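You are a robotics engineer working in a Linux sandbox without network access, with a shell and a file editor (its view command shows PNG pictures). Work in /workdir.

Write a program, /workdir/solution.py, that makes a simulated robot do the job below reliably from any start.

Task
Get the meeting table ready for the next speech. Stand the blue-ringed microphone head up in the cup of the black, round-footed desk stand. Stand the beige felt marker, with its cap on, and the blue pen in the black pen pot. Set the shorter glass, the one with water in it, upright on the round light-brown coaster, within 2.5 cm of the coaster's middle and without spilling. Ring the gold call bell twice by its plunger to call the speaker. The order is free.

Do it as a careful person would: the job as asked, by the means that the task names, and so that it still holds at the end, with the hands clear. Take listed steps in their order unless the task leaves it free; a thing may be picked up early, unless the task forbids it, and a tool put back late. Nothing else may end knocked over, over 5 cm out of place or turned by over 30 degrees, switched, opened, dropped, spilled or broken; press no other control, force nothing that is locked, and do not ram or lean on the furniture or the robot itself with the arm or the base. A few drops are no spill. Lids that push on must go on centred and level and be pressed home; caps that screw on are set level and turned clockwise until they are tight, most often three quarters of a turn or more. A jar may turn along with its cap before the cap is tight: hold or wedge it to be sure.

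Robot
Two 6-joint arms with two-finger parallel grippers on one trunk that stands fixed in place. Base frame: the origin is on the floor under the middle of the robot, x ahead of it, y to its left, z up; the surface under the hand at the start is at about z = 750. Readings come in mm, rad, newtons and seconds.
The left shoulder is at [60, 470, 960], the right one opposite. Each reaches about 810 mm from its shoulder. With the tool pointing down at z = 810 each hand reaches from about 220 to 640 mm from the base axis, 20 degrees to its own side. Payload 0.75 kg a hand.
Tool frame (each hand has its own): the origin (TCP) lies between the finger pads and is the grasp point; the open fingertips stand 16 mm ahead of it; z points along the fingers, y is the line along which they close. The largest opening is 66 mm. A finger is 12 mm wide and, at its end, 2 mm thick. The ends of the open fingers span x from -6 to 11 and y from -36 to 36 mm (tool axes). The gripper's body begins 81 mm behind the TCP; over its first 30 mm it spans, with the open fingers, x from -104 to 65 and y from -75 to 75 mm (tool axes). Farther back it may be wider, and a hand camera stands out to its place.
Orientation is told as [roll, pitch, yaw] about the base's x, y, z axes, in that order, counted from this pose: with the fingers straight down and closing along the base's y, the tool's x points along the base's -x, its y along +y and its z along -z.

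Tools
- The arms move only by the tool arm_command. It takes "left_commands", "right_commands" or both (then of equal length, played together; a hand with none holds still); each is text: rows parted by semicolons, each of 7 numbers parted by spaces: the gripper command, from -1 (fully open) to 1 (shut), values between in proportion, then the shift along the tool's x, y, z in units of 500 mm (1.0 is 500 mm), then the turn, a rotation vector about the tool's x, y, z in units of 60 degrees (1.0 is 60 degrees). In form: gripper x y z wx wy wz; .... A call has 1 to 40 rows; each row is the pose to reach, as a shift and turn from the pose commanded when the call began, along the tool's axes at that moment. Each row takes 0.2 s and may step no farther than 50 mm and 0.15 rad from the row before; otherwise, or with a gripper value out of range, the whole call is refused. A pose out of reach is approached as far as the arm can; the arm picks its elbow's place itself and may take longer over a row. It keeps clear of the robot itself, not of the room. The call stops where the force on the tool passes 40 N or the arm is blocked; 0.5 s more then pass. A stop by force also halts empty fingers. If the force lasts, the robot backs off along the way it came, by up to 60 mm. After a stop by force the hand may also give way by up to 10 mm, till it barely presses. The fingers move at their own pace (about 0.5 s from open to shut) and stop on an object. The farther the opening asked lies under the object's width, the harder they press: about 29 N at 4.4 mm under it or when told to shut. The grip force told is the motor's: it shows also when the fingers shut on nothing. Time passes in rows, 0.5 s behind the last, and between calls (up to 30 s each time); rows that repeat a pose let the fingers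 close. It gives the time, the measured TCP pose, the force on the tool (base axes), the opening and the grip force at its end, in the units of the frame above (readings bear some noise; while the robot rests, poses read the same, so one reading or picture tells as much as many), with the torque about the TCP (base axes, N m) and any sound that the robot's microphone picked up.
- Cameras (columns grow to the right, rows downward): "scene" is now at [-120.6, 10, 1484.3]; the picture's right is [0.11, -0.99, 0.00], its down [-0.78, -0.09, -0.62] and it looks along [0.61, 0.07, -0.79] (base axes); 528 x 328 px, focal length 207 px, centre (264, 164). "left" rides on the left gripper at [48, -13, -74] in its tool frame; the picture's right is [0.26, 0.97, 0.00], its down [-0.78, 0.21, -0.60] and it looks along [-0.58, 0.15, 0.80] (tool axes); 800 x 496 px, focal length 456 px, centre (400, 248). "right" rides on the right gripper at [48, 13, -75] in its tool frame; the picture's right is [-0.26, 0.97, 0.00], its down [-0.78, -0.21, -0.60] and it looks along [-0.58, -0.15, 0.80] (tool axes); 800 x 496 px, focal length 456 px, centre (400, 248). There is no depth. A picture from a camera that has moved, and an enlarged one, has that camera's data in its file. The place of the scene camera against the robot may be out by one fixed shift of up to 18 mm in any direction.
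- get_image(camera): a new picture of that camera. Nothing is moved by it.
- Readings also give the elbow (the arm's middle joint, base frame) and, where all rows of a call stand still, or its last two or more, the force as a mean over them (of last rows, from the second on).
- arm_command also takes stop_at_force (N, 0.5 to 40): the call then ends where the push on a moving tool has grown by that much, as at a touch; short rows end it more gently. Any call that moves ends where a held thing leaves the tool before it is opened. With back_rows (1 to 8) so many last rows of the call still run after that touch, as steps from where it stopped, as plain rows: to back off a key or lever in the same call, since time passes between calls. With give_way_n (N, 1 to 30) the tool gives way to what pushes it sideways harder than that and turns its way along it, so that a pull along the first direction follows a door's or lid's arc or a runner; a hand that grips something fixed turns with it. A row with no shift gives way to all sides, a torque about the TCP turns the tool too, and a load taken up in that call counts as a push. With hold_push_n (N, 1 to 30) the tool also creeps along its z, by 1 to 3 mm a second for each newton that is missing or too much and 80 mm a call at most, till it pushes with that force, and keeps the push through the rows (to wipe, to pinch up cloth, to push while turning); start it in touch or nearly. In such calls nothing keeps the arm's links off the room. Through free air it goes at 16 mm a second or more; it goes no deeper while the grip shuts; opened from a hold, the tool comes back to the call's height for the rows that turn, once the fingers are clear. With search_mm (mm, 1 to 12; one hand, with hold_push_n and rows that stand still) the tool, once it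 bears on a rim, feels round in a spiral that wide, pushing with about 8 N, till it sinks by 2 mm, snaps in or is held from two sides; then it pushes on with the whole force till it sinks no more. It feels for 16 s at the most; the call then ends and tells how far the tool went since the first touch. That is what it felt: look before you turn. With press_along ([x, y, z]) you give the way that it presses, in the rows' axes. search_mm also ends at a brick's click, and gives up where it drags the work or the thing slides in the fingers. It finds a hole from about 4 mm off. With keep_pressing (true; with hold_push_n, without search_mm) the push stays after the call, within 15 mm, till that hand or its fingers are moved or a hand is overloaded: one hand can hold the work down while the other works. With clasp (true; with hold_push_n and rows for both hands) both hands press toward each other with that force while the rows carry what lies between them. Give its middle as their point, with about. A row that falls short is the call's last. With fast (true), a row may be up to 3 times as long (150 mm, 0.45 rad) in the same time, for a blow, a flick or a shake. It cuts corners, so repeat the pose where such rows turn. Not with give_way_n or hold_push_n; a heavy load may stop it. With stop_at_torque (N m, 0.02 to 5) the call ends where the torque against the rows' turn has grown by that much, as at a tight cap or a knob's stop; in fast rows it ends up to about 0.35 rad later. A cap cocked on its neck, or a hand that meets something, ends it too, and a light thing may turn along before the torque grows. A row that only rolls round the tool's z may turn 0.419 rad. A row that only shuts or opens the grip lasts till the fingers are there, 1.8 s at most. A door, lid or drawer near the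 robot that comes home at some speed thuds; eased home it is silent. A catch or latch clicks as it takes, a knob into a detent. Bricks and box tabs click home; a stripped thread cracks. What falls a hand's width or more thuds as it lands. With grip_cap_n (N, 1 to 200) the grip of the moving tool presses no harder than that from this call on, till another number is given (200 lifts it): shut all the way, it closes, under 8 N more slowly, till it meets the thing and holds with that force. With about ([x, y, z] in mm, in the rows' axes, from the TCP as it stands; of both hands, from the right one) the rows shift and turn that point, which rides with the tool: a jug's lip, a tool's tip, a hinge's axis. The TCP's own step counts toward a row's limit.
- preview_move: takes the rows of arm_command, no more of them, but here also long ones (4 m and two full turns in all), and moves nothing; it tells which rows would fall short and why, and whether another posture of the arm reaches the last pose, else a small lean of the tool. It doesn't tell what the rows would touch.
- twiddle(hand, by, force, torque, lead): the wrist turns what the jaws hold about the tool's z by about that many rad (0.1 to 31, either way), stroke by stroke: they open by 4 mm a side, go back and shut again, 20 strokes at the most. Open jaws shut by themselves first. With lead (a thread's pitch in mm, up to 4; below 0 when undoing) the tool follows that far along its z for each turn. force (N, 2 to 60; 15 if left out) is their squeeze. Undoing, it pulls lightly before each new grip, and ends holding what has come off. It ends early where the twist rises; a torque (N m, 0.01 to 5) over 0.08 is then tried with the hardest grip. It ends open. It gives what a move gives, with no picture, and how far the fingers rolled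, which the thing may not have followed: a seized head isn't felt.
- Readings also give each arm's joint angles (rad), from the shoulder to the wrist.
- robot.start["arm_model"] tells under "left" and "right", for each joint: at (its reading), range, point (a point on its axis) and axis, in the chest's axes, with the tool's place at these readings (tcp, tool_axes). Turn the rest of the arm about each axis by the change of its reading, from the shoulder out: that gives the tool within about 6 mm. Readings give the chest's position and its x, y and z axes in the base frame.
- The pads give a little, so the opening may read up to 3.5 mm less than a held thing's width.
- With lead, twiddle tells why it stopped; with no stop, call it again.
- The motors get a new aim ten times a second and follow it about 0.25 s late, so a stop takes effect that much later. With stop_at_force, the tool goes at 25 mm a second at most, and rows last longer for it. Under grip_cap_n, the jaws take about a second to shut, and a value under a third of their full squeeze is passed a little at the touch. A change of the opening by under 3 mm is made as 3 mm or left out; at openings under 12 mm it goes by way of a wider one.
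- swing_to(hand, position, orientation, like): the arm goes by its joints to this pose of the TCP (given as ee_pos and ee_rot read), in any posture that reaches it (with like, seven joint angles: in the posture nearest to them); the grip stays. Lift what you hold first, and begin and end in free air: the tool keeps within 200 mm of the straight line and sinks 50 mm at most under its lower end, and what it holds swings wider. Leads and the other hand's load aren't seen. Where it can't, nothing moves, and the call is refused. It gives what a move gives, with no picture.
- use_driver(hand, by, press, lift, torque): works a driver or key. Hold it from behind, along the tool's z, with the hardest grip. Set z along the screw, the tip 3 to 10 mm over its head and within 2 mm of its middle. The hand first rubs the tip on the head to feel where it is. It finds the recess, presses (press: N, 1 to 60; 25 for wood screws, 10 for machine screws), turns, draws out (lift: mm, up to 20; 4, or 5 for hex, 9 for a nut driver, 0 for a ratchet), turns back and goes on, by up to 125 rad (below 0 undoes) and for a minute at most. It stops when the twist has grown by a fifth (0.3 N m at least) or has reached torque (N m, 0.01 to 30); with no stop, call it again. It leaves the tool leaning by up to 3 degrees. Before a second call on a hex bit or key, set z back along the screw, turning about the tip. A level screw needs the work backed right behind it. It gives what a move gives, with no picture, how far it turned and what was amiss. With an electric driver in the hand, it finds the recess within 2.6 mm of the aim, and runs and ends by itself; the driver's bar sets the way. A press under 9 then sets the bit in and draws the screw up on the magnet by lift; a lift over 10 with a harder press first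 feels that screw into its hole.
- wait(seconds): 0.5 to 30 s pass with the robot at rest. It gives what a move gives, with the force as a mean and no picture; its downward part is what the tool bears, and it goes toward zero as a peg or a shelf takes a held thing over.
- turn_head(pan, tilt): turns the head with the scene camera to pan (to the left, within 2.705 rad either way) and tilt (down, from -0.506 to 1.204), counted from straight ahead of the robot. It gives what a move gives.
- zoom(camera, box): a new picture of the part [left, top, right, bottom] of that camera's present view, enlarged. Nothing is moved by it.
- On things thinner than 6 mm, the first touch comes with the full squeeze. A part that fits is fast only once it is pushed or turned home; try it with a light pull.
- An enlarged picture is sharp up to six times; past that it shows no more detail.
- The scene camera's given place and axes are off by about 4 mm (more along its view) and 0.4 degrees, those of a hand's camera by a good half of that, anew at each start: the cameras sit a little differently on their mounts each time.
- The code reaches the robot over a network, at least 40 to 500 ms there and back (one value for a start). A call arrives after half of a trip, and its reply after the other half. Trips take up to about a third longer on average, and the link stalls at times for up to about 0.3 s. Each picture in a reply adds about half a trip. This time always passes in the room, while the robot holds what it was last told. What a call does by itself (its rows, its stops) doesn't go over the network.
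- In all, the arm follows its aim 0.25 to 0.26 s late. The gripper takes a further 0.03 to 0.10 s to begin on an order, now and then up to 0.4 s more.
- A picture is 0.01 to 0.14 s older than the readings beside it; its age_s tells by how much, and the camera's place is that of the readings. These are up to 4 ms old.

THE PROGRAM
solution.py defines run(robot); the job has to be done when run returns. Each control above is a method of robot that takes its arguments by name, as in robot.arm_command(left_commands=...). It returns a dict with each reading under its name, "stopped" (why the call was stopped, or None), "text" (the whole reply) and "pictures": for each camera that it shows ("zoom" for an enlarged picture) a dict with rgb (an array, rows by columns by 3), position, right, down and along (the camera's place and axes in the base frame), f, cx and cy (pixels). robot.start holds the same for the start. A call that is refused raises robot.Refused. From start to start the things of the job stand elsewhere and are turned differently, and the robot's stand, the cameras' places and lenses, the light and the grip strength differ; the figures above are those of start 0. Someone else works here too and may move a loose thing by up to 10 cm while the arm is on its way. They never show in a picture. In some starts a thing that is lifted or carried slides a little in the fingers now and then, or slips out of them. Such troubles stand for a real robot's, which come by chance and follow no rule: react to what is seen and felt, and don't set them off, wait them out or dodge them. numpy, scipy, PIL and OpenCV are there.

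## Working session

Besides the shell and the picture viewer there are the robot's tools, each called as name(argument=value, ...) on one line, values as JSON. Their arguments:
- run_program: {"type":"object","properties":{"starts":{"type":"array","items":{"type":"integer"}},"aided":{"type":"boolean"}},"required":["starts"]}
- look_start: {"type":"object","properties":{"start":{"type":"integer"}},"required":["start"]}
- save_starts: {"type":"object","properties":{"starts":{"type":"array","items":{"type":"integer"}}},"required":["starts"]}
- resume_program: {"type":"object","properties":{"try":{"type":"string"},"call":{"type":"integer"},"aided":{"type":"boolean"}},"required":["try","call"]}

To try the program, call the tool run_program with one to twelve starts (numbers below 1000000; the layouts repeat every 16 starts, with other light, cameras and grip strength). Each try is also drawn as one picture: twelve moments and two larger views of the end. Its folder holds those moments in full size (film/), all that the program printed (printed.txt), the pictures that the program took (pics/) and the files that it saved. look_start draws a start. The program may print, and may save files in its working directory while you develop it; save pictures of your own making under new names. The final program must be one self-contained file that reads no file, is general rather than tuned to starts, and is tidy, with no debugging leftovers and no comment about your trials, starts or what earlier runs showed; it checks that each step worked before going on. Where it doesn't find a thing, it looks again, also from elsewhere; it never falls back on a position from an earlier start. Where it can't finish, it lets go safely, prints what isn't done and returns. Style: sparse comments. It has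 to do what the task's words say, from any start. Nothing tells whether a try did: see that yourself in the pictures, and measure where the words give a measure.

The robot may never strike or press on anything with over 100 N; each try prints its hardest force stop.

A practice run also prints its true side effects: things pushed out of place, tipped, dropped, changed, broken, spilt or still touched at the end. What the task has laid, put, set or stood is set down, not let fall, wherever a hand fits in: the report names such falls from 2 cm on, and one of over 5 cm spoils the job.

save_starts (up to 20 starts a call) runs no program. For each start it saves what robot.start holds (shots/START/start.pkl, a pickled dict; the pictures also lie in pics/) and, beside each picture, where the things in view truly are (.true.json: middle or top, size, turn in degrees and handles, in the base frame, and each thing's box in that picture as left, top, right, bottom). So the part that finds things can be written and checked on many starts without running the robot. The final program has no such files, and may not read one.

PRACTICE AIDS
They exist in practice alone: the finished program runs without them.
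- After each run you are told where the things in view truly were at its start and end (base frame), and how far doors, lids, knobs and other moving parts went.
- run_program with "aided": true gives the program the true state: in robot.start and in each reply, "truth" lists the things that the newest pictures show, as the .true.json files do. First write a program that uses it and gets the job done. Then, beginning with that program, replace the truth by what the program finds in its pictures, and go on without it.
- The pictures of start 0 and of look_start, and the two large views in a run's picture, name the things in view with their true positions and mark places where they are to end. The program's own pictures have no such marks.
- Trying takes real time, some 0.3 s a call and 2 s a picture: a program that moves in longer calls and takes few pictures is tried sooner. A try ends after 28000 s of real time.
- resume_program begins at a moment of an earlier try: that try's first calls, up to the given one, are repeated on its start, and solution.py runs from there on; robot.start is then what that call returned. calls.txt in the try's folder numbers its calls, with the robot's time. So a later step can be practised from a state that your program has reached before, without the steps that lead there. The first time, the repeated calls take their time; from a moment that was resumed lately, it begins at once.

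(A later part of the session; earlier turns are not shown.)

View /workdir/tmp/m.png

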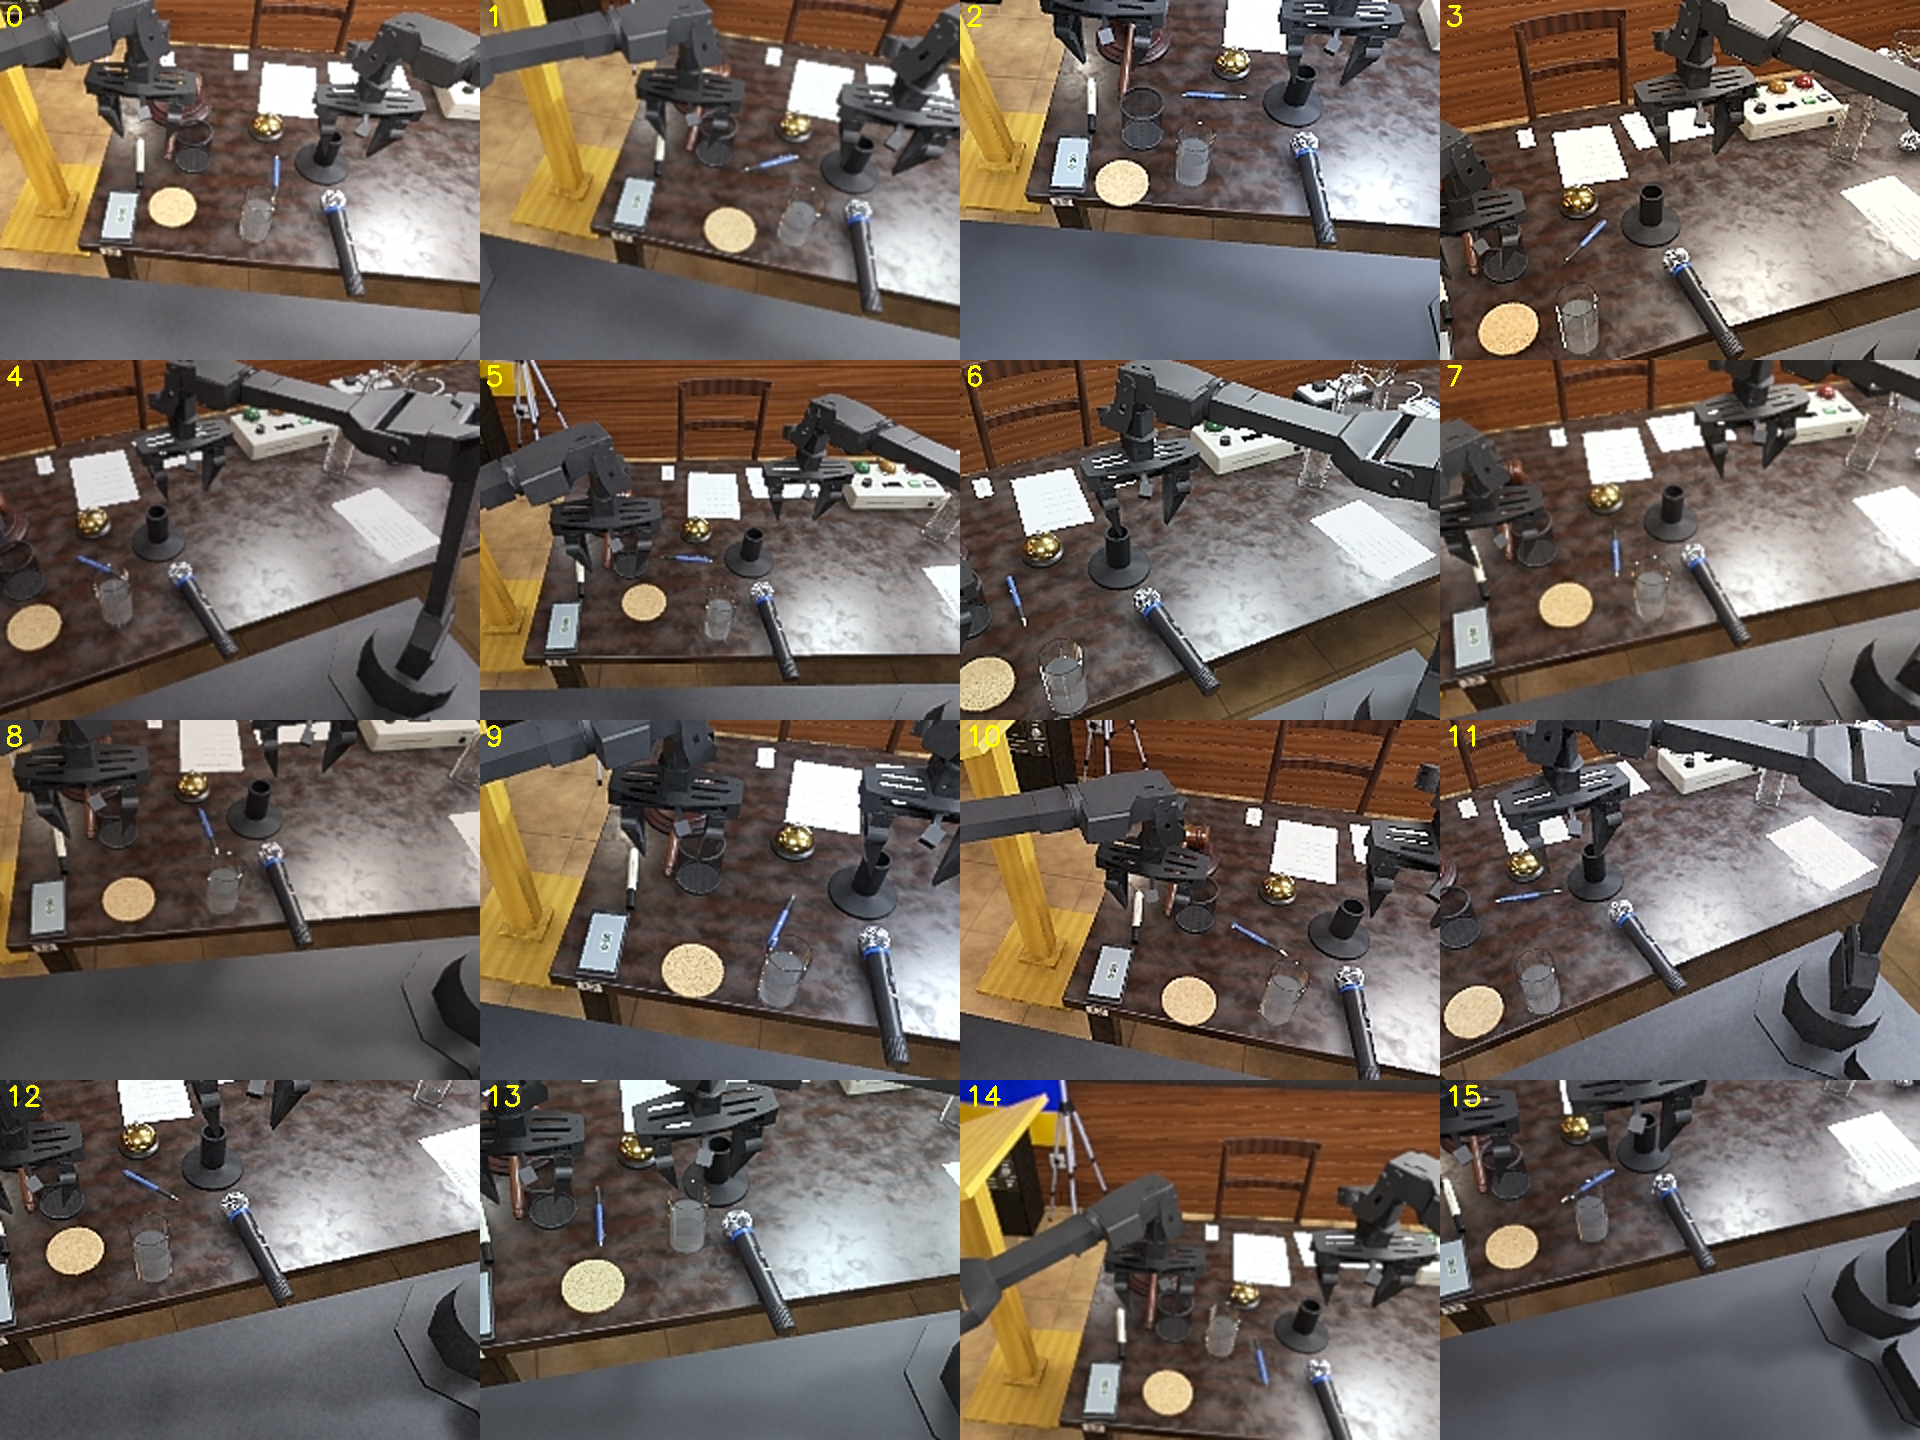

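```bash
cd /workdir; cat > tmp/mont.py <<'E'
import pickle,numpy as np,cv2
ims=[]
for s in [1,5,9,13]:
    d=pickle.load(open(f'shots/{s}/start.pkl','rb'))
    ims.append(np.hstack([d['pictures']['left']['rgb'],d['pictures']['right']['rgb']]))
cv2.imwrite('tmp/m.png',np.vstack(ims)[...,::-1])
d=pickle.load(open(f'shots/5/start.pkl','rb'))
cv2.imwrite('tmp/m2.png',cv2.resize(d['pictures']['scene']['rgb'],None,fx=3,fy=3,interpolation=cv2.INTER_CUBIC)[...,::-1])
E
python3 tmp/mont.py
```

```text
(no output)
```

View /workdir/tmp/m.png

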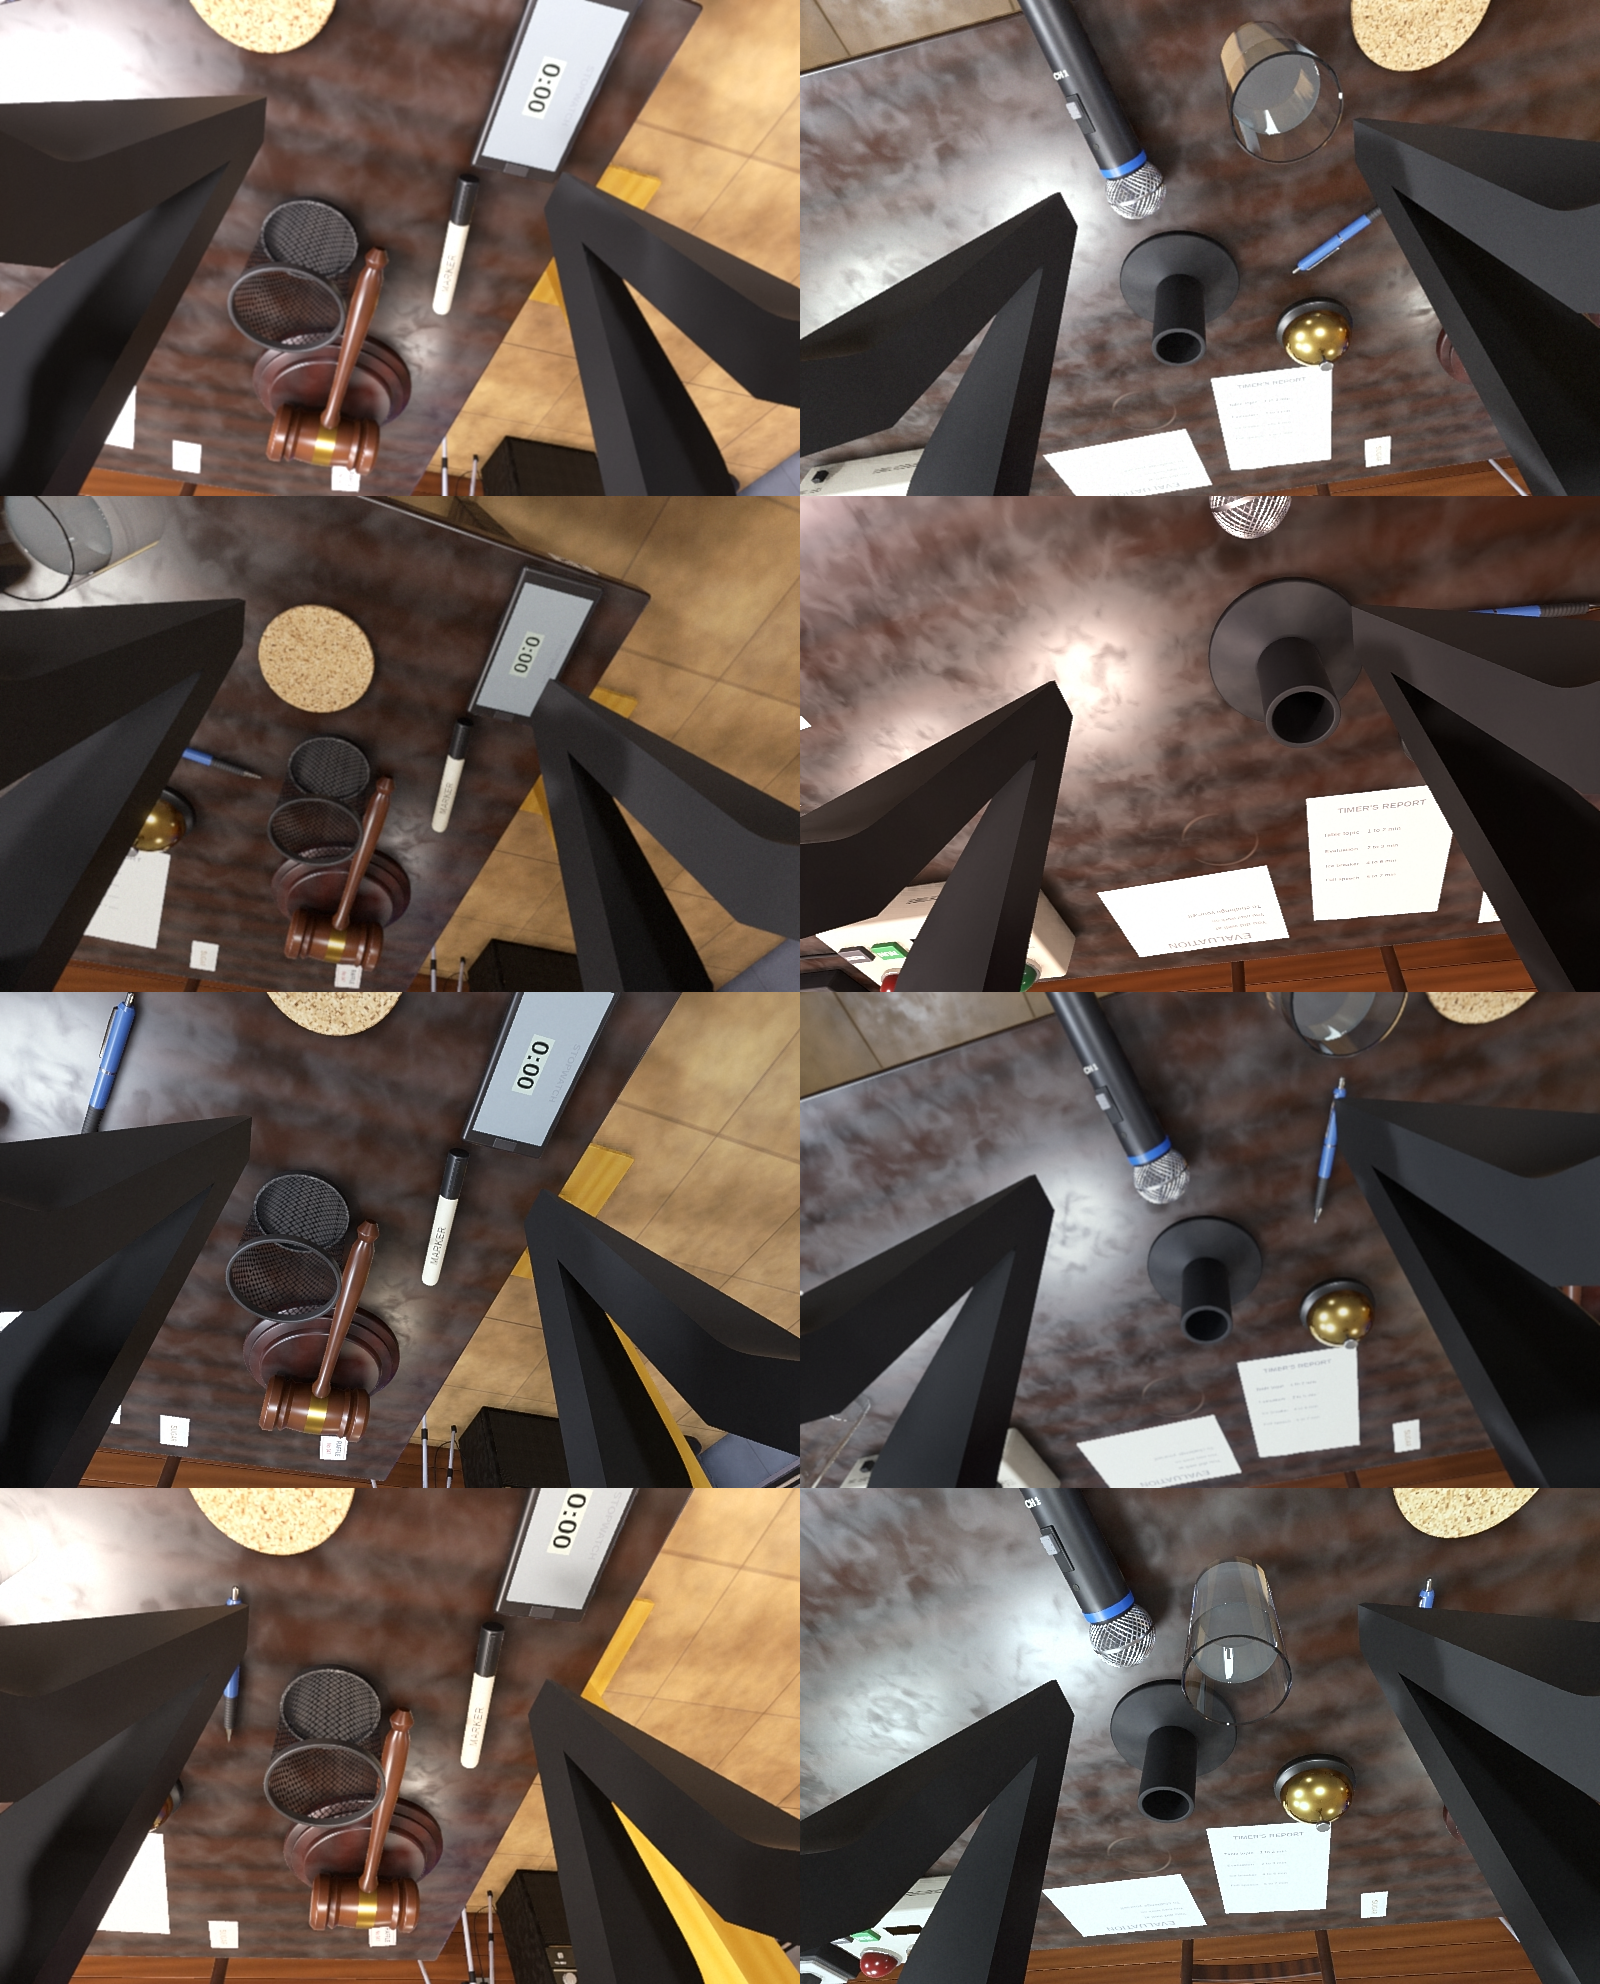

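View /workdir/tmp/m2.png

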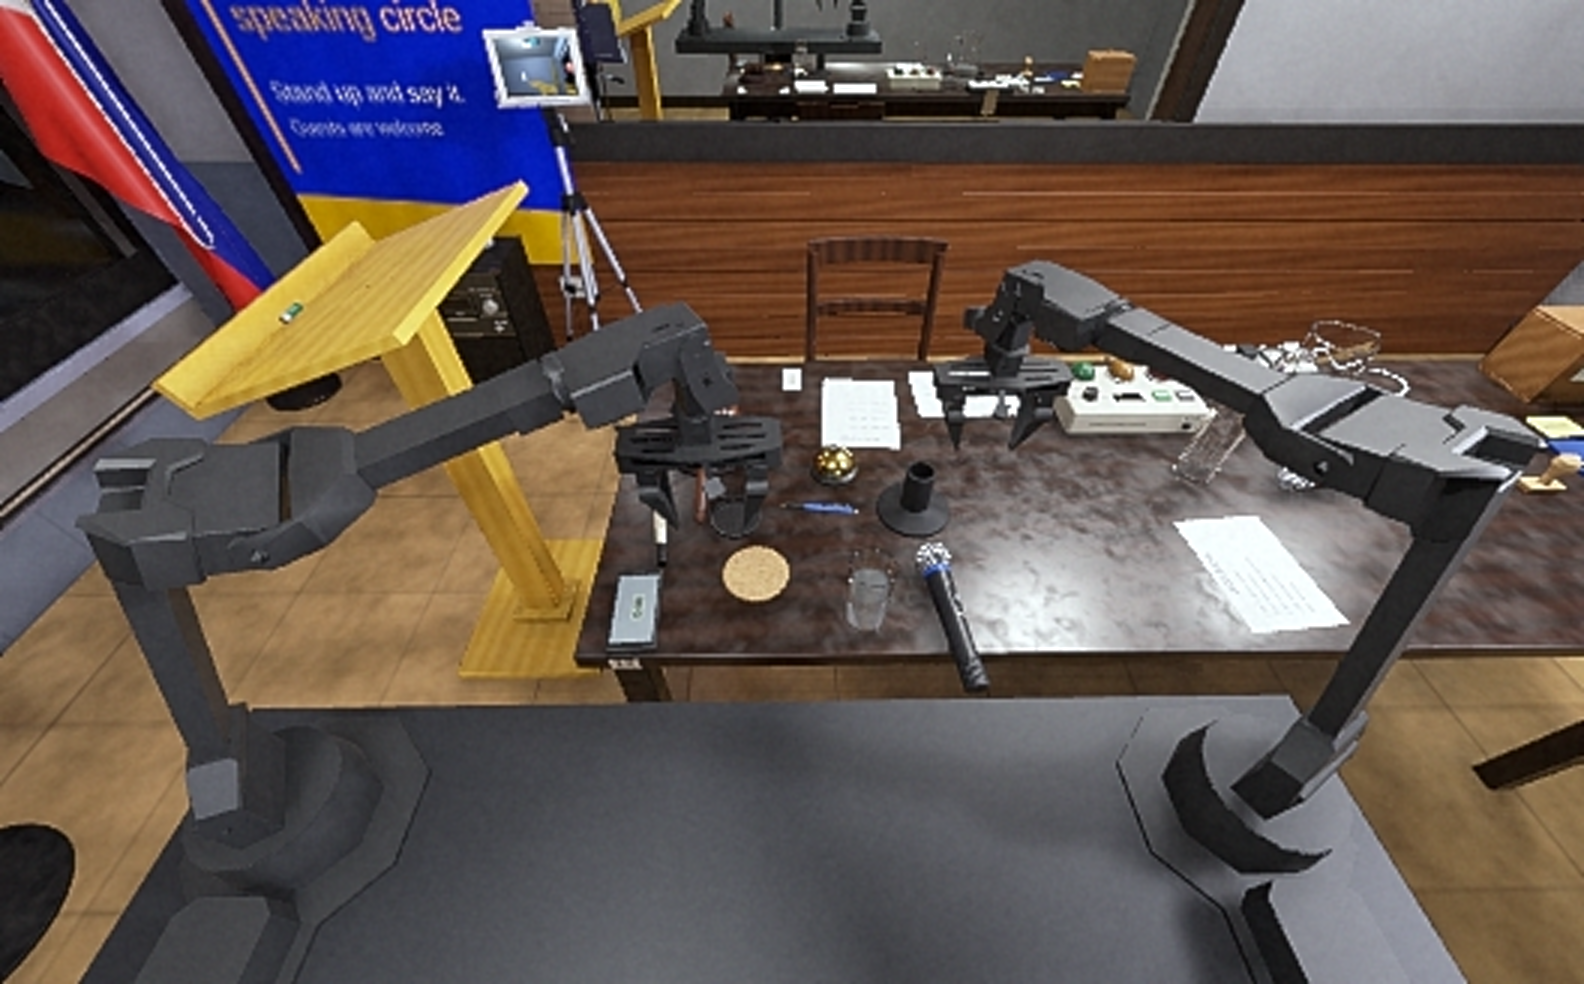

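```bash
cd /workdir; cat > solution.py <<'E'
import numpy as np, pickle, os, time
from scipy.spatial.transform import Rotation as Rot
R0=np.diag([-1.,1,-1])
def pose(r,h):
    return np.array(r[h+'_ee_pos']), Rot.from_euler('xyz',r[h+'_ee_rot']).as_matrix()@R0
LOG=[]
def run(robot):
    print(os.getcwd(), os.listdir('.'), os.cpu_count(), [a for a in dir(robot) if not a.startswith('_')])
    st={'r':robot.start}
    cmd={h:pose(robot.start,h) for h in ('left','right')}
    def go(h,p,R,g=-1,hold=1):
        p0,Rc=cmd[h]
        d=Rc.T@(np.array(p)-p0); w=Rot.from_matrix(Rc.T@R).as_rotvec()
        n=int(max(np.linalg.norm(d)/35,np.linalg.norm(w)/0.11))+1
        rows=[]
        for i in list(range(1,n+1))+[n]*hold:
            s=i/n
            rows.append(' '.join('%.5f'%v for v in [g,*(d*s/500),*(w*s/np.radians(60))]))
        t=time.time()
        r=robot.arm_command(**{h+'_commands':';'.join(rows)})
        cmd[h]=(np.array(p,float),R)
        pm,Rm=pose(r,h)
        print(h,'n',n,'t',r['time_s'],'err',(pm-p).round(1),np.degrees(Rot.from_matrix(Rm@R.T).as_rotvec()).round(2),r[h+'_ft_force'],r['stopped'],list(r['pictures']), round(time.time()-t,2))
        st['r']=r
        return r
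    def snap(c,tag):
        r=robot.get_image(camera=c)
        LOG.append((tag,c,r,{k:v for k,v in st['r'].items() if k!='pictures'},dict(cmd)))
        return r
    def ori(yaw,tilt,roll=0):
        return Rot.from_euler('z',yaw,degrees=True).as_matrix()@Rot.from_euler('y',-tilt,degrees=True).as_matrix()@R0@Rot.from_euler('z',roll,degrees=True).as_matrix()
    r=go('right',[330,-430,1060],ori(0,0))
    print(r['text']); print({k:v for k,v in r.items() if k not in('pictures','text','truth')})
    go('left',[280,330,1060],ori(0,0))
    r=robot.turn_head(pan=-0.08,tilt=0.92); print(r['text'],list(r['pictures']))
    r=snap('scene','scene'); print(r['text'], list(r))
    for box in ([190,115,366,224],[200,120,288,175],[270,120,358,175],[200,165,288,220],[270,165,358,220]):
        r=robot.zoom(camera='scene',box=box); LOG.append(('zoom','zoom',r,None,None))
        print(r['text'],{k:(v if k!='rgb' else v.shape) for k,v in r['pictures']['zoom'].items()})
    print(robot.preview_move(right_commands='-1 -0.9 0.5 0.3 0 0 0')['text'])
    for p,o in [([370,-200,1000],(0,0)),([400,-200,950],(30,0)),([370,-200,1000],(0,0)),([370,-200,950],(0,0)),([420,-100,950],(45,0)),([420,-100,950],(45,20)),([420,-100,950],(45,20,90)),([420,-100,950],(45,20,170)),([420,-100,950],(45,20,0)),([420,-100,950],(45,20,-90)),([520,-100,950],(40,30,0)),([520,-200,950],(30,60,0)),([520,-200,960],(30,90,0)),([520,-200,960],(30,90,90)),([480,-200,960],(30,80,170)),([380,-150,950],(45,50,170)),([330,-300,950],(30,0,60)),([330,-430,1060],(0,0,0))]:
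        go('right',p,ori(*o)); snap('right','cal')
    for p,o in [([330,130,1000],(0,0)),([400,130,950],(-30,0)),([450,130,900],(0,0)),([420,50,950],(-45,20)),([420,50,950],(-45,20,90)),([420,50,950],(-45,20,170)),([420,50,950],(-45,45,0)),([420,50,950],(-45,20,-90)),([480,100,950],(-45,70,0))]:
        go('left',p,ori(*o)); snap('left','cal')
    pickle.dump((robot.start,LOG),open('log.pkl','wb'))
E
```

```text
(no output)
```

run_program(starts=[0], aided=true)

```text
start 0: the program ran to its end; ended at 97 s after 64 calls; force stops 0; side effects: none; picture: runs/002_start0/film.png
truly, at the start (base frame, mm): blue-ringed microphone middle [349.0, -246.0, 770.0], turned 91.0 degrees; cup of the desk stand top [550.0, -230.0, 770.0], turned 0.0 degrees; felt marker middle [511.0, 193.0, 758.0], turned -79.0 degrees; pen pot top [530.0, 70.0, 754.0], turned 0.0 degrees; pen middle [490.0, -121.0, 755.0], turned 177.0 degrees; water glass middle [348.0, -73.0, 810.0], turned 121.0 degrees; coaster middle [392.0, 102.0, 753.0], turned 3.0 degrees; bell plunger middle [650.0, -100.0, 809.0], slid to -0.0 (shut 0.0, open 6.0); blue microphone switch middle [347.0, -257.0, 789.0], slid to -0.0 (shut 0.0, open 10.0); blue microphone's battery cap middle [240.0, -260.0, 764.0], turned 91.0 degrees; mobile phone middle [355.0, 208.0, 755.0], turned 3.0 degrees; microphone desk stand middle [550.0, -230.0, 797.0], turned 0.0 degrees; phone stopwatch key middle [416.0, 211.0, 761.0], slid to -0.0 (shut 0.0, open 1.0); marker cap middle [454.0, 183.0, 760.0], turned -79.0 degrees; pen pot middle [530.0, 70.0, 799.0], turned 0.0 degrees; call bell middle [650.0, -100.0, 773.0], turned 0.0 degrees
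truly, at the end (base frame, mm): blue-ringed microphone middle [349.0, -246.0, 770.0], turned 91.0 degrees; cup of the desk stand top [550.0, -230.0, 770.0], turned 0.0 degrees; felt marker middle [511.0, 193.0, 758.0], turned -79.0 degrees; pen pot top [530.0, 70.0, 754.0], turned 0.0 degrees; pen middle [490.0, -121.0, 755.0], turned 177.0 degrees; water glass middle [348.0, -73.0, 810.0], turned 121.0 degrees; coaster middle [392.0, 102.0, 753.0], turned 3.0 degrees; bell plunger middle [650.0, -100.0, 809.0], slid to -0.0 (shut 0.0, open 6.0); pen pot middle [530.0, 70.0, 799.0], turned 0.0 degrees; marker cap middle [454.0, 183.0, 760.0], turned -79.0 degrees; mobile phone middle [355.0, 208.0, 755.0], turned 3.0 degrees; wooden gavel middle [646.0, 130.0, 786.0], turned 0.0 degrees; sound block middle [720.0, 128.0, 764.0], turned 0.0 degrees; call bell middle [650.0, -100.0, 773.0], turned 0.0 degrees; blue microphone switch middle [347.0, -257.0, 789.0], slid to -0.0 (shut 0.0, open 10.0); blue microphone's battery cap middle [240.0, -260.0, 764.0], turned 91.0 degrees
truly, parts that move: bell plunger slides from 0 (shut) to 6 (open) mm: -0 at the start, -0 to -0 on the way, -0 at the end; blue microphone switch slides from 0 (shut) to 10 (open) mm: -0 at the start, -0 to -0 on the way, -0 at the end; phone stopwatch key slides from 0 (shut) to 1 (open) mm: -0 at the start, -0 to -0 on the way, -0 at the end
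t by 219.0 mm and 0.0 rad; no clear posture reaches the last pose from here)
right n 7 t 9.9 err [-1.4 -3.3  3.4] [0.11 0.   0.17] [-11.7, -11.4, -5.2] None [] 3.37
right n 5 t 12.1 err [-1.3  0.5  5.9] [ 0.3  -0.29 -0.26] [-3.2, -1.4, 3.9] None [] 2.56
right n 5 t 14.2 err [  0.8   0.2 -10. ] [-0.57  0.69  0.12] [5.1, 5.0, -5.0] None [] 2.55
right n 2 t 15.7 err [1.  0.1 7.7] [ 0.8  -0.92  0.12] [3.2, 2.1, 6.4] None [] 1.94
right n 8 t 18.4 err [ 0.  -1.   3.1] [ 0.08 -0.24 -0.42] [-17.5, -18.2, -6.0] None [] 3.2
right n 4 t 20.3 err [  0.4   0.  -11.4] [-1.14  1.14 -0.02] [13.8, 14.1, 0.5] None [] 2.8
right n 15 t 24.4 err [  0.    0.  -11.9] [-1.1   0.85  0.36] [7.9, 7.3, -2.6] None [] 4.59
right n 13 t 28.1 err [  0.3  -0.1 -10.9] [-1.    0.82  0.14] [13.0, 12.4, 0.4] None [] 4.97
right n 27 t 34.6 err [  0.2   0.1 -10. ] [-0.81  0.66 -0.35] [4.0, 3.7, -4.9] None [] 7.11
right n 15 t 38.7 err [-0.7 -0.4 -9.7] [-0.85  0.86 -0.3 ] [-2.1, -1.2, -6.0] None [] 5.51
right n 16 t 43.0 err [-2.1  0.   2. ] [0.09 0.05 0.45] [-7.1, -5.4, 1.6] None [] 6.08
right n 6 t 45.4 err [  0.3  17.7 -11.2] [-3.39  5.66  1.8 ] [14.0, 10.8, -3.4] None [] 3.36
right n 5 t 47.5 err [ 1.4 18.3  7.9] [-2.37  3.98  1.97] [3.5, 3.5, 5.9] None [] 2.8
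right n 15 t 51.7 err [ 2.  16.8  5.4] [-2.71  3.77  1.48] [1.0, -1.6, 6.2] None [] 5.97
right n 13 t 55.4 err [ 3.6 16.6 -5. ] [-3.14  4.98  1.42] [10.1, 7.2, -9.1] None [] 5.38
right n 6 t 57.7 err [-2.9 10.6 -4. ] [-3.89  5.04  2.09] [-0.7, 1.9, -9.5] None [] 3.04
right n 17 t 62.2 err [ 3.7 11.3 19.2] [-2.36  4.09  1.21] [-4.7, -3.8, -3.8] None [] 5.5
right n 5 t 64.3 err [16.7 17.2 16.7] [-2.37  5.47  1.71] [-0.5, 1.3, -9.7] None [] 2.92
left n 7 t 67.0 err [-0.4  1.3  3.6] [-0.52 -0.29 -0.  ] [-10.8, 13.3, -6.2] None [] 3.45
left n 5 t 69.1 err [-3.6  1.1  3.5] [-0.06 -0.1   0.09] [-13.2, 11.7, -1.9] None [] 3.02
left n 5 t 71.2 err [-2.4  0.7  3. ] [-0.12 -0.11 -0.63] [-15.6, 12.7, -0.8] None [] 3.14
left n 8 t 73.9 err [  0.6   1.4 -15. ] [1.41 1.11 0.56] [11.4, -11.9, -1.7] None [] 3.48
left n 15 t 78.0 err [  0.4   0.2 -14. ] [1.18 0.93 0.01] [7.0, -8.9, -3.9] None [] 4.6
left n 13 t 81.7 err [  0.3   0.8 -13.7] [1.08 0.9  0.44] [5.7, -6.0, -3.6] None [] 4.58
left n 28 t 88.4 err [  1.4   0.3 -12.9] [0.91 0.91 0.08] [12.5, -13.5, -3.8] None [] 9.91
left n 15 t 92.5 err [-0.7  0.6  3.6] [-0.2  -0.52 -0.31] [-13.3, 15.1, -4.0] None [] 5.29
left n 16 t 96.4 err [-8.3 -9.4 -8.2] [-1.53 10.04  8.71] [9.4, -9.5, -2.6] None [] 5.25
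```

```bash
cd /workdir; ls runs/002_start0 runs/002_start0/* | head -120; head -c 7000 runs/002_start0/printed.txt; head -30 runs/002_start0/calls.txt
```

```text
runs/002_start0/calls.txt
runs/002_start0/film.png
runs/002_start0/log.pkl
runs/002_start0/printed.txt
runs/002_start0/solution.py

runs/002_start0:
calls.txt
film
film.png
log.pkl
pics
printed.txt
solution.py

runs/002_start0/film:
00_0s.png
01_6s.png
02_12s.png
03_18s.png
04_24s.png
05_43s.png
06_52s.png
07_64s.png
08_71s.png
09_78s.png
10_96s.png
11_97s.png

runs/002_start0/pics:
000_left.json
000_left.png
000_right.json
000_right.png
000_scene.json
000_scene.png
005_scene.json
005_scene.png
006_zoom.json
006_zoom.png
007_zoom.json
007_zoom.png
008_zoom.json
008_zoom.png
009_zoom.json
009_zoom.png
010_zoom.json
010_zoom.png
013_right.json
013_right.png
016_right.json
016_right.png
018_right.json
018_right.png
020_right.json
020_right.png
023_right.json
023_right.png
025_right.json
025_right.png
028_right.json
028_right.png
030_right.json
030_right.png
033_right.json
033_right.png
035_right.json
035_right.png
038_right.json
038_right.png
040_right.json
040_right.png
042_right.json
042_right.png
045_right.json
045_right.png
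047_right.json
047_right.png
050_right.json
050_right.png
052_right.json
052_right.png
055_right.json
055_right.png
057_left.json
057_left.png
059_left.json
059_left.png
062_left.json
062_left.png
064_left.json
064_left.png
067_left.json
067_left.png
069_left.json
069_left.png
072_left.json
072_left.png
074_left.json
074_left.png
077_left.json
077_left.png
/workdir/runs/002_start0 ['.link', 'solution.py', 'printed.txt', 'pics'] 2 ['Refused', 'start']
right n 8 t 2.4 err [ 2.6  0.8 -2.8] [ 0.69  0.17 -0.12] [10.6, 2.5, 1.6] None [] 2.78
time_s: 2.4
left_ee_pos: [330.7, 127.1, 1038.1]
left_ee_rot: [0.01, 0.007, -0.002]
left_ft_force: [-4.2, 3.9, -3.7]
left_wrist_torque: [-0.24, -0.28, 0.01]
left_width: 66.0
left_finger_force: 0.1
left_joint angles: [0.902, 0.278, 0.0, 1.276, 0.0, 1.6, 0.901]
left_elbow: [146.0, 360.9, 1232.1]
right_ee_pos: [332.6, -429.2, 1057.2]
right_ee_rot: [0.012, 0.003, -0.002]
right_ft_force: [10.6, 2.5, 1.6]
right_wrist_torque: [0.1, -0.44, -0.03]
right_width: 66.0
right_finger_force: 0.0
right_joint angles: [0.14, -0.274, 0.0, 1.871, 0.012, 1.546, 0.14]
right_elbow: [36.0, -473.1, 1265.0]
right joints allow a turn about the tool's z of: [2.793, -3.142]
chest position: [-0.0, 0.0, 960.1]
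chest axes: [[1.0, 0.0, 0.0], [0.0, 1.0, 0.0], [0.0, 0.0, 1.0]]
head pan, tilt: [0.115, 0.908]
{'stopped': None, 'time_s': 2.4, 'left_ee_pos': [330.7, 127.1, 1038.1], 'left_ee_rot': [0.01, 0.007, -0.002], 'left_ft_force': [-4.2, 3.9, -3.7], 'left_wrist_torque': [-0.24, -0.28, 0.01], 'left_width': 66.0, 'left_finger_force': 0.1, 'left_joint angles': [0.902, 0.278, 0.0, 1.276, 0.0, 1.6, 0.901], 'left_elbow': [146.0, 360.9, 1232.1], 'right_ee_pos': [332.6, -429.2, 1057.2], 'right_ee_rot': [0.012, 0.003, -0.002], 'right_ft_force': [10.6, 2.5, 1.6], 'right_wrist_torque': [0.1, -0.44, -0.03], 'right_width': 66.0, 'right_finger_force': 0.0, 'right_joint angles': [0.14, -0.274, 0.0, 1.871, 0.012, 1.546, 0.14], 'right_elbow': [36.0, -473.1, 1265.0], "right joints allow a turn about the tool's z of": [2.793, -3.142], 'chest position': [-0.0, 0.0, 960.1], 'chest axes': [[1.0, 0.0, 0.0], [0.0, 1.0, 0.0], [0.0, 0.0, 1.0]], 'head pan, tilt': [0.115, 0.908]}
left n 7 t 4.7 err [ 2.1 -0.5 -1.8] [0.   0.23 0.  ] [10.3, -7.2, 5.4] None [] 2.36
time_s: 6.0
left_ee_pos: [281.6, 329.6, 1058.2]
left_ee_rot: [-0.002, 0.004, 0.002]
left_ft_force: [9.8, -6.8, 5.5]
left_wrist_torque: [0.16, 0.04, 0.06]
left_width: 66.0
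left_finger_force: 0.0
left_joint angles: [0.562, -0.318, 0.0, 1.908, 0.003, 1.555, 0.562]
left_elbow: [28.9, 490.0, 1264.0]
right_ee_pos: [331.9, -429.3, 1057.3]
right_ee_rot: [0.012, 0.005, -0.002]
right_ft_force: [8.6, 1.4, 0.8]
right_wrist_torque: [0.09, -0.32, -0.04]
right_width: 66.0
right_finger_force: 0.0
right_joint angles: [0.14, -0.276, 0.0, 1.873, 0.012, 1.548, 0.14]
right_elbow: [36.0, -473.1, 1265.0]
chest position: [-0.0, 0.0, 960.1]
chest axes: [[1.0, 0.0, 0.0], [0.0, 1.0, 0.0], [0.0, 0.0, 1.0]]
head pan, tilt: [-0.079, 0.922] []
taken ['stopped', 'text', 'taken', 'truth', 'pictures']
3.00 times; it has an f, cx and cy of its own {'position': array([-121.3,   -6.8, 1483.1]), 'right': array([-0.079 , -0.9969,  0.    ]), 'down': array([-0.7938,  0.0629, -0.6049]), 'along': array([ 0.603 , -0.0478, -0.7963]), 'f': 621.9, 'cx': 222.0, 'cy': 147.5, 'age_s': 0.13, 'rgb': (328, 528, 3)}
5.96 times; it has an f, cx and cy of its own {'position': array([-121.3,   -6.8, 1483.1]), 'right': array([-0.079 , -0.9969,  0.    ]), 'down': array([-0.7938,  0.0629, -0.6049]), 'along': array([ 0.603 , -0.0478, -0.7963]), 'f': 1236.3, 'cx': 383.3, 'cy': 262.4, 'age_s': 0.137, 'rgb': (328, 528, 3)}
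5.96 times; it has an f, cx and cy of its own {'position': array([-121.3,   -6.8, 1483.1]), 'right': array([-0.079 , -0.9969,  0.    ]), 'down': array([-0.7938,  0.0629, -0.6049]), 'along': array([ 0.603 , -0.0478, -0.7963]), 'f': 1236.3, 'cx': -34.2, 'cy': 262.4, 'age_s': 0.121, 'rgb': (328, 528, 3)}
5.96 times; it has an f, cx and cy of its own {'position': array([-121.3,   -6.8, 1483.1]), 'right': array([-0.079 , -0.9969,  0.    ]), 'down': array([-0.7938,  0.0629, -0.6049]), 'along': array([ 0.603 , -0.0478, -0.7963]), 'f': 1236.3, 'cx': 383.3, 'cy': -6.0, 'age_s': 0.128, 'rgb': (328, 528, 3)}
5.96 times; it has an f, cx and cy of its own {'position': array([-121.3,   -6.8, 1483.1]), 'right': array([-0.079 , -0.9969,  0.    ]), 'down': array([-0.7938,  0.0629, -0.6049]), 'along': array([ 0.603 , -0.0478, -0.7963]), 'f': 1236.3, 'cx': -34.2, 'cy': -6.0, 'age_s': 0.135, 'rgb': (328, 528, 3)}
right hand would fall short: row 1 (row 1: the arm is stretched; short by 219.0 mm and 0.0 rad; no clear posture reaches the last pose from here)
right n 7 t 9.9 err [-1.4 -3.3  3.4] [0.11 0.   0.17] [-11.7, -11.4, -5.2] None [] 3.37
right n 5 t 12.1 err [-1.3  0.5  5.9] [ 0.3  -0.29 -0.26] [-3.2, -1.4, 3.9] None [] 2.56
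right n 5 t 14.2 err [  0.8   0.2 -10. ] [-0.57  0.69  0.12] [5.1, 5.0, -5.0] None [] 2.55
right n 2 t 15.7 err [1.  0.1 7.7] [ 0.8  -0.92  0.12] [3.2, 2.1, 6.4] None [] 1.94
right n 8 t 18.4 err [ 0.  -1.   3.1] [ 0.08 -0.24 -0.42] [-17.5, -18.2, -6.0] None [] 3.2
right n 4 t 20.3 err [  0.4   0.  -11.4] [-1.14  1.14 -0.02] [13.8, 14.1, 0.5] None [] 2.8
right n 15 t 24.4 err [  0.    0.  -11.9] [-1.1   0.85  0.36] [7.9, 7.3, -2.6] None [] 4.59
right n 13 t 28.1 err [  0.3  -0.1 -10.9] [-1.    0.82  0.14] [13.0, 12.4, 0.4] None [] 4.97
right n 27 t 34.6 err [  0.2   0.1 -10. ] [-0.81  0.66 -0.35] [4.0, 3.7, -4.9] None [] 7.11
right n 15 t 38.7 err [-0.7 -0.4 -9.7] [-0.85  0.86 -0.3 ] [-2.1, -1.2, -6.0] None [] 5.51
right n 16 t 43.0 err [-2.1  0.   2. ] [0.09 0.05 0.45] [-7.1, -5.4, 1.6] None [] 6.08
right n 6 t 45.4 err [  0.3  17.7 -11.2] [-3.39  5.66  1.8 ] [14.0, 10.8, -3.4] None [] 3.36
right n 5 t 47.5 err [ 1.4 18.3  7.9] [-2.37  3.98  1.97] [3.5, 3.5, 5.9] None [] 2.8
right n 15 t 51.7 err [ 2.  16.8  5.4] [-2.71  3.77  1.48] [1.0, -1.6, 6.2] None [] 5.97
right n 13 t 55.4 err [ 3.6 16.6 -5. ] [-3.14  4.98  1.42] [10.1, 7.2, -9.1] None [] 5.38
right n 6 t 57.7 err [-2.9 10.6 -4. ] [-3.89  5.04  2.09] [-0.7, 1.9, -9.5] None [] 3.04
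right n 17 t 62.2 err [ 3.7 11.3 19.2] [-2.36  4.09  1.21] [-4.7, -3.8, -3.8] None [] 5.5
right n 5 t 64.3 err [16.7 17.2 16.7] [-2.37  5.47  1.71] [-0.5, 1.3, -9.7] None [] 2.92
left n 7 t 67.0 err [-0.4  1.3  3.6] [-0.52 -0.29 -0.  ] [-10.8, 13.3, -6.2] None [] 3.45
left n 5 t 69.1 err [-3.6  1.1  3.5] [-0.06 -0.1   0.09] [-13.2, 11.7, -1.9] None [] 3.02
left n 5 t 71.2 err [-2.4  0.7  3. ] [-0.12 -0.11 -0.63] [-15.6, 12.7, -0.8] None [] 3.14
left n 8 t 73.9 err [  0.6   1.4 -15. ] [1.41 1.11 0.56] [11.4, -11.9, -1.7] None [] 3.48
left n 15 t 78.0 err [  0.4   0.2 -14. ] [1.18 0.93 0.01] [7.0, -8.9, -3.9] None [] 4.6
left n 13 t 81.7 err [  0.3   0.8 -13.7] [1.08 0.9  0.44] [5.7, -6.0, -3.6] None [] 4.58
left n 28 t 88.4 err [  1.4   0.3 -12.9] [0.91 0.91 0.08] [12.5, -13.5, -3.8] None [] 9.91
left n 15 t 92.5 err [-0.7  0.6  3.6] [-0.2  -0.52 -0.31] [-13.3, 15.1, -4.0] None [] 5.29
left n 16 t 96.4 err [-8.3 -9.4 -8.2] [-1.53 10.04  8.71] [9.4, -9.5, -2.6] None [] 5.25
1 2.4 s arm_command
2 4.7 s arm_command
3 6.0 s turn_head
4 6.2 s get_image
5 6.4 s zoom
6 6.7 s zoom
7 6.9 s zoom
8 7.1 s zoom
9 7.4 s zoom
10 7.6 s preview_move
11 9.9 s arm_command
12 10.0 s get_image
13 12.1 s arm_command
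14 12.2 s get_image
15 14.2 s arm_command
16 14.3 s get_image
17 15.7 s arm_command
18 15.8 s get_image
19 18.4 s arm_command
20 18.5 s get_image
21 20.3 s arm_command
22 20.4 s get_image
23 24.4 s arm_command
24 24.6 s get_image
25 28.1 s arm_command
26 28.3 s get_image
27 34.6 s arm_command
28 34.8 s get_image
29 38.7 s arm_command
30 38.9 s get_image
```

View /workdir/runs/002_start0/film.png

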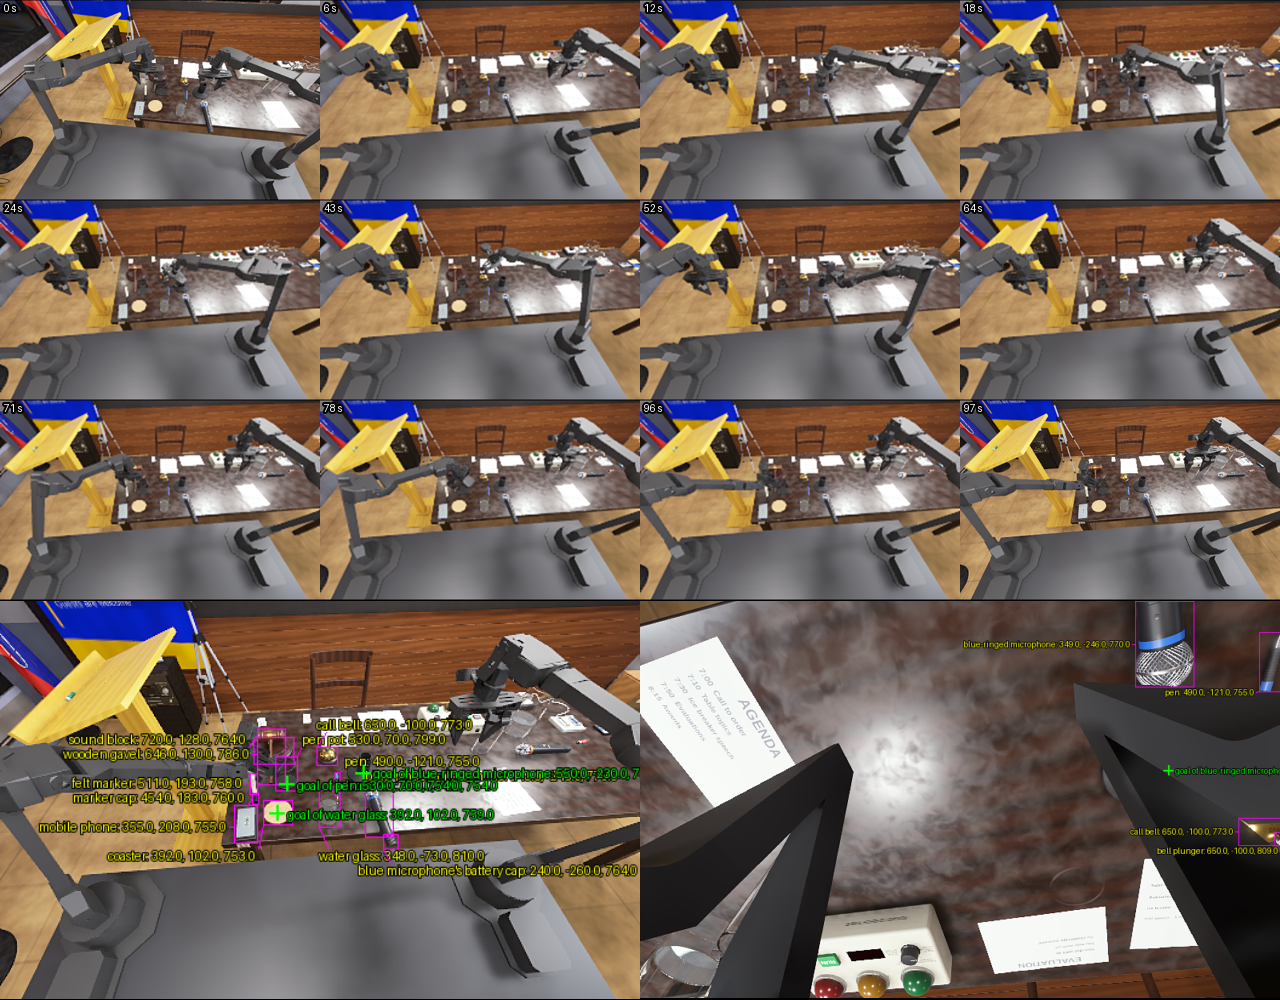

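```bash
cd /workdir; python3 -c "
import cv2,numpy as np
p='runs/002_start0/pics/'
I=[cv2.imread(p+'%03d_zoom.png'%i) for i in range(6,11)]
M=np.vstack([np.hstack(I[1:3]),np.hstack(I[3:5])])
cv2.imwrite('tmp/m.png',cv2.resize(M,None,fx=1.7,fy=1.7,interpolation=cv2.INTER_CUBIC))
cv2.imwrite('tmp/m2.png',cv2.resize(I[0],None,fx=2.5,fy=2.5,interpolation=cv2.INTER_CUBIC))
import glob
F=sorted(glob.glob(p+'*_right.png'))[1:]
I=[cv2.resize(cv2.imread(f),None,fx=.6,fy=.6,interpolation=cv2.INTER_AREA) for f in F]
I+=[I[0]*0]*(20-len(I))
cv2.imwrite('tmp/m3.png',np.vstack([np.hstack(I[i*4:i*4+4]) for i in range(5)]))
"
```

```text
(no output)
```

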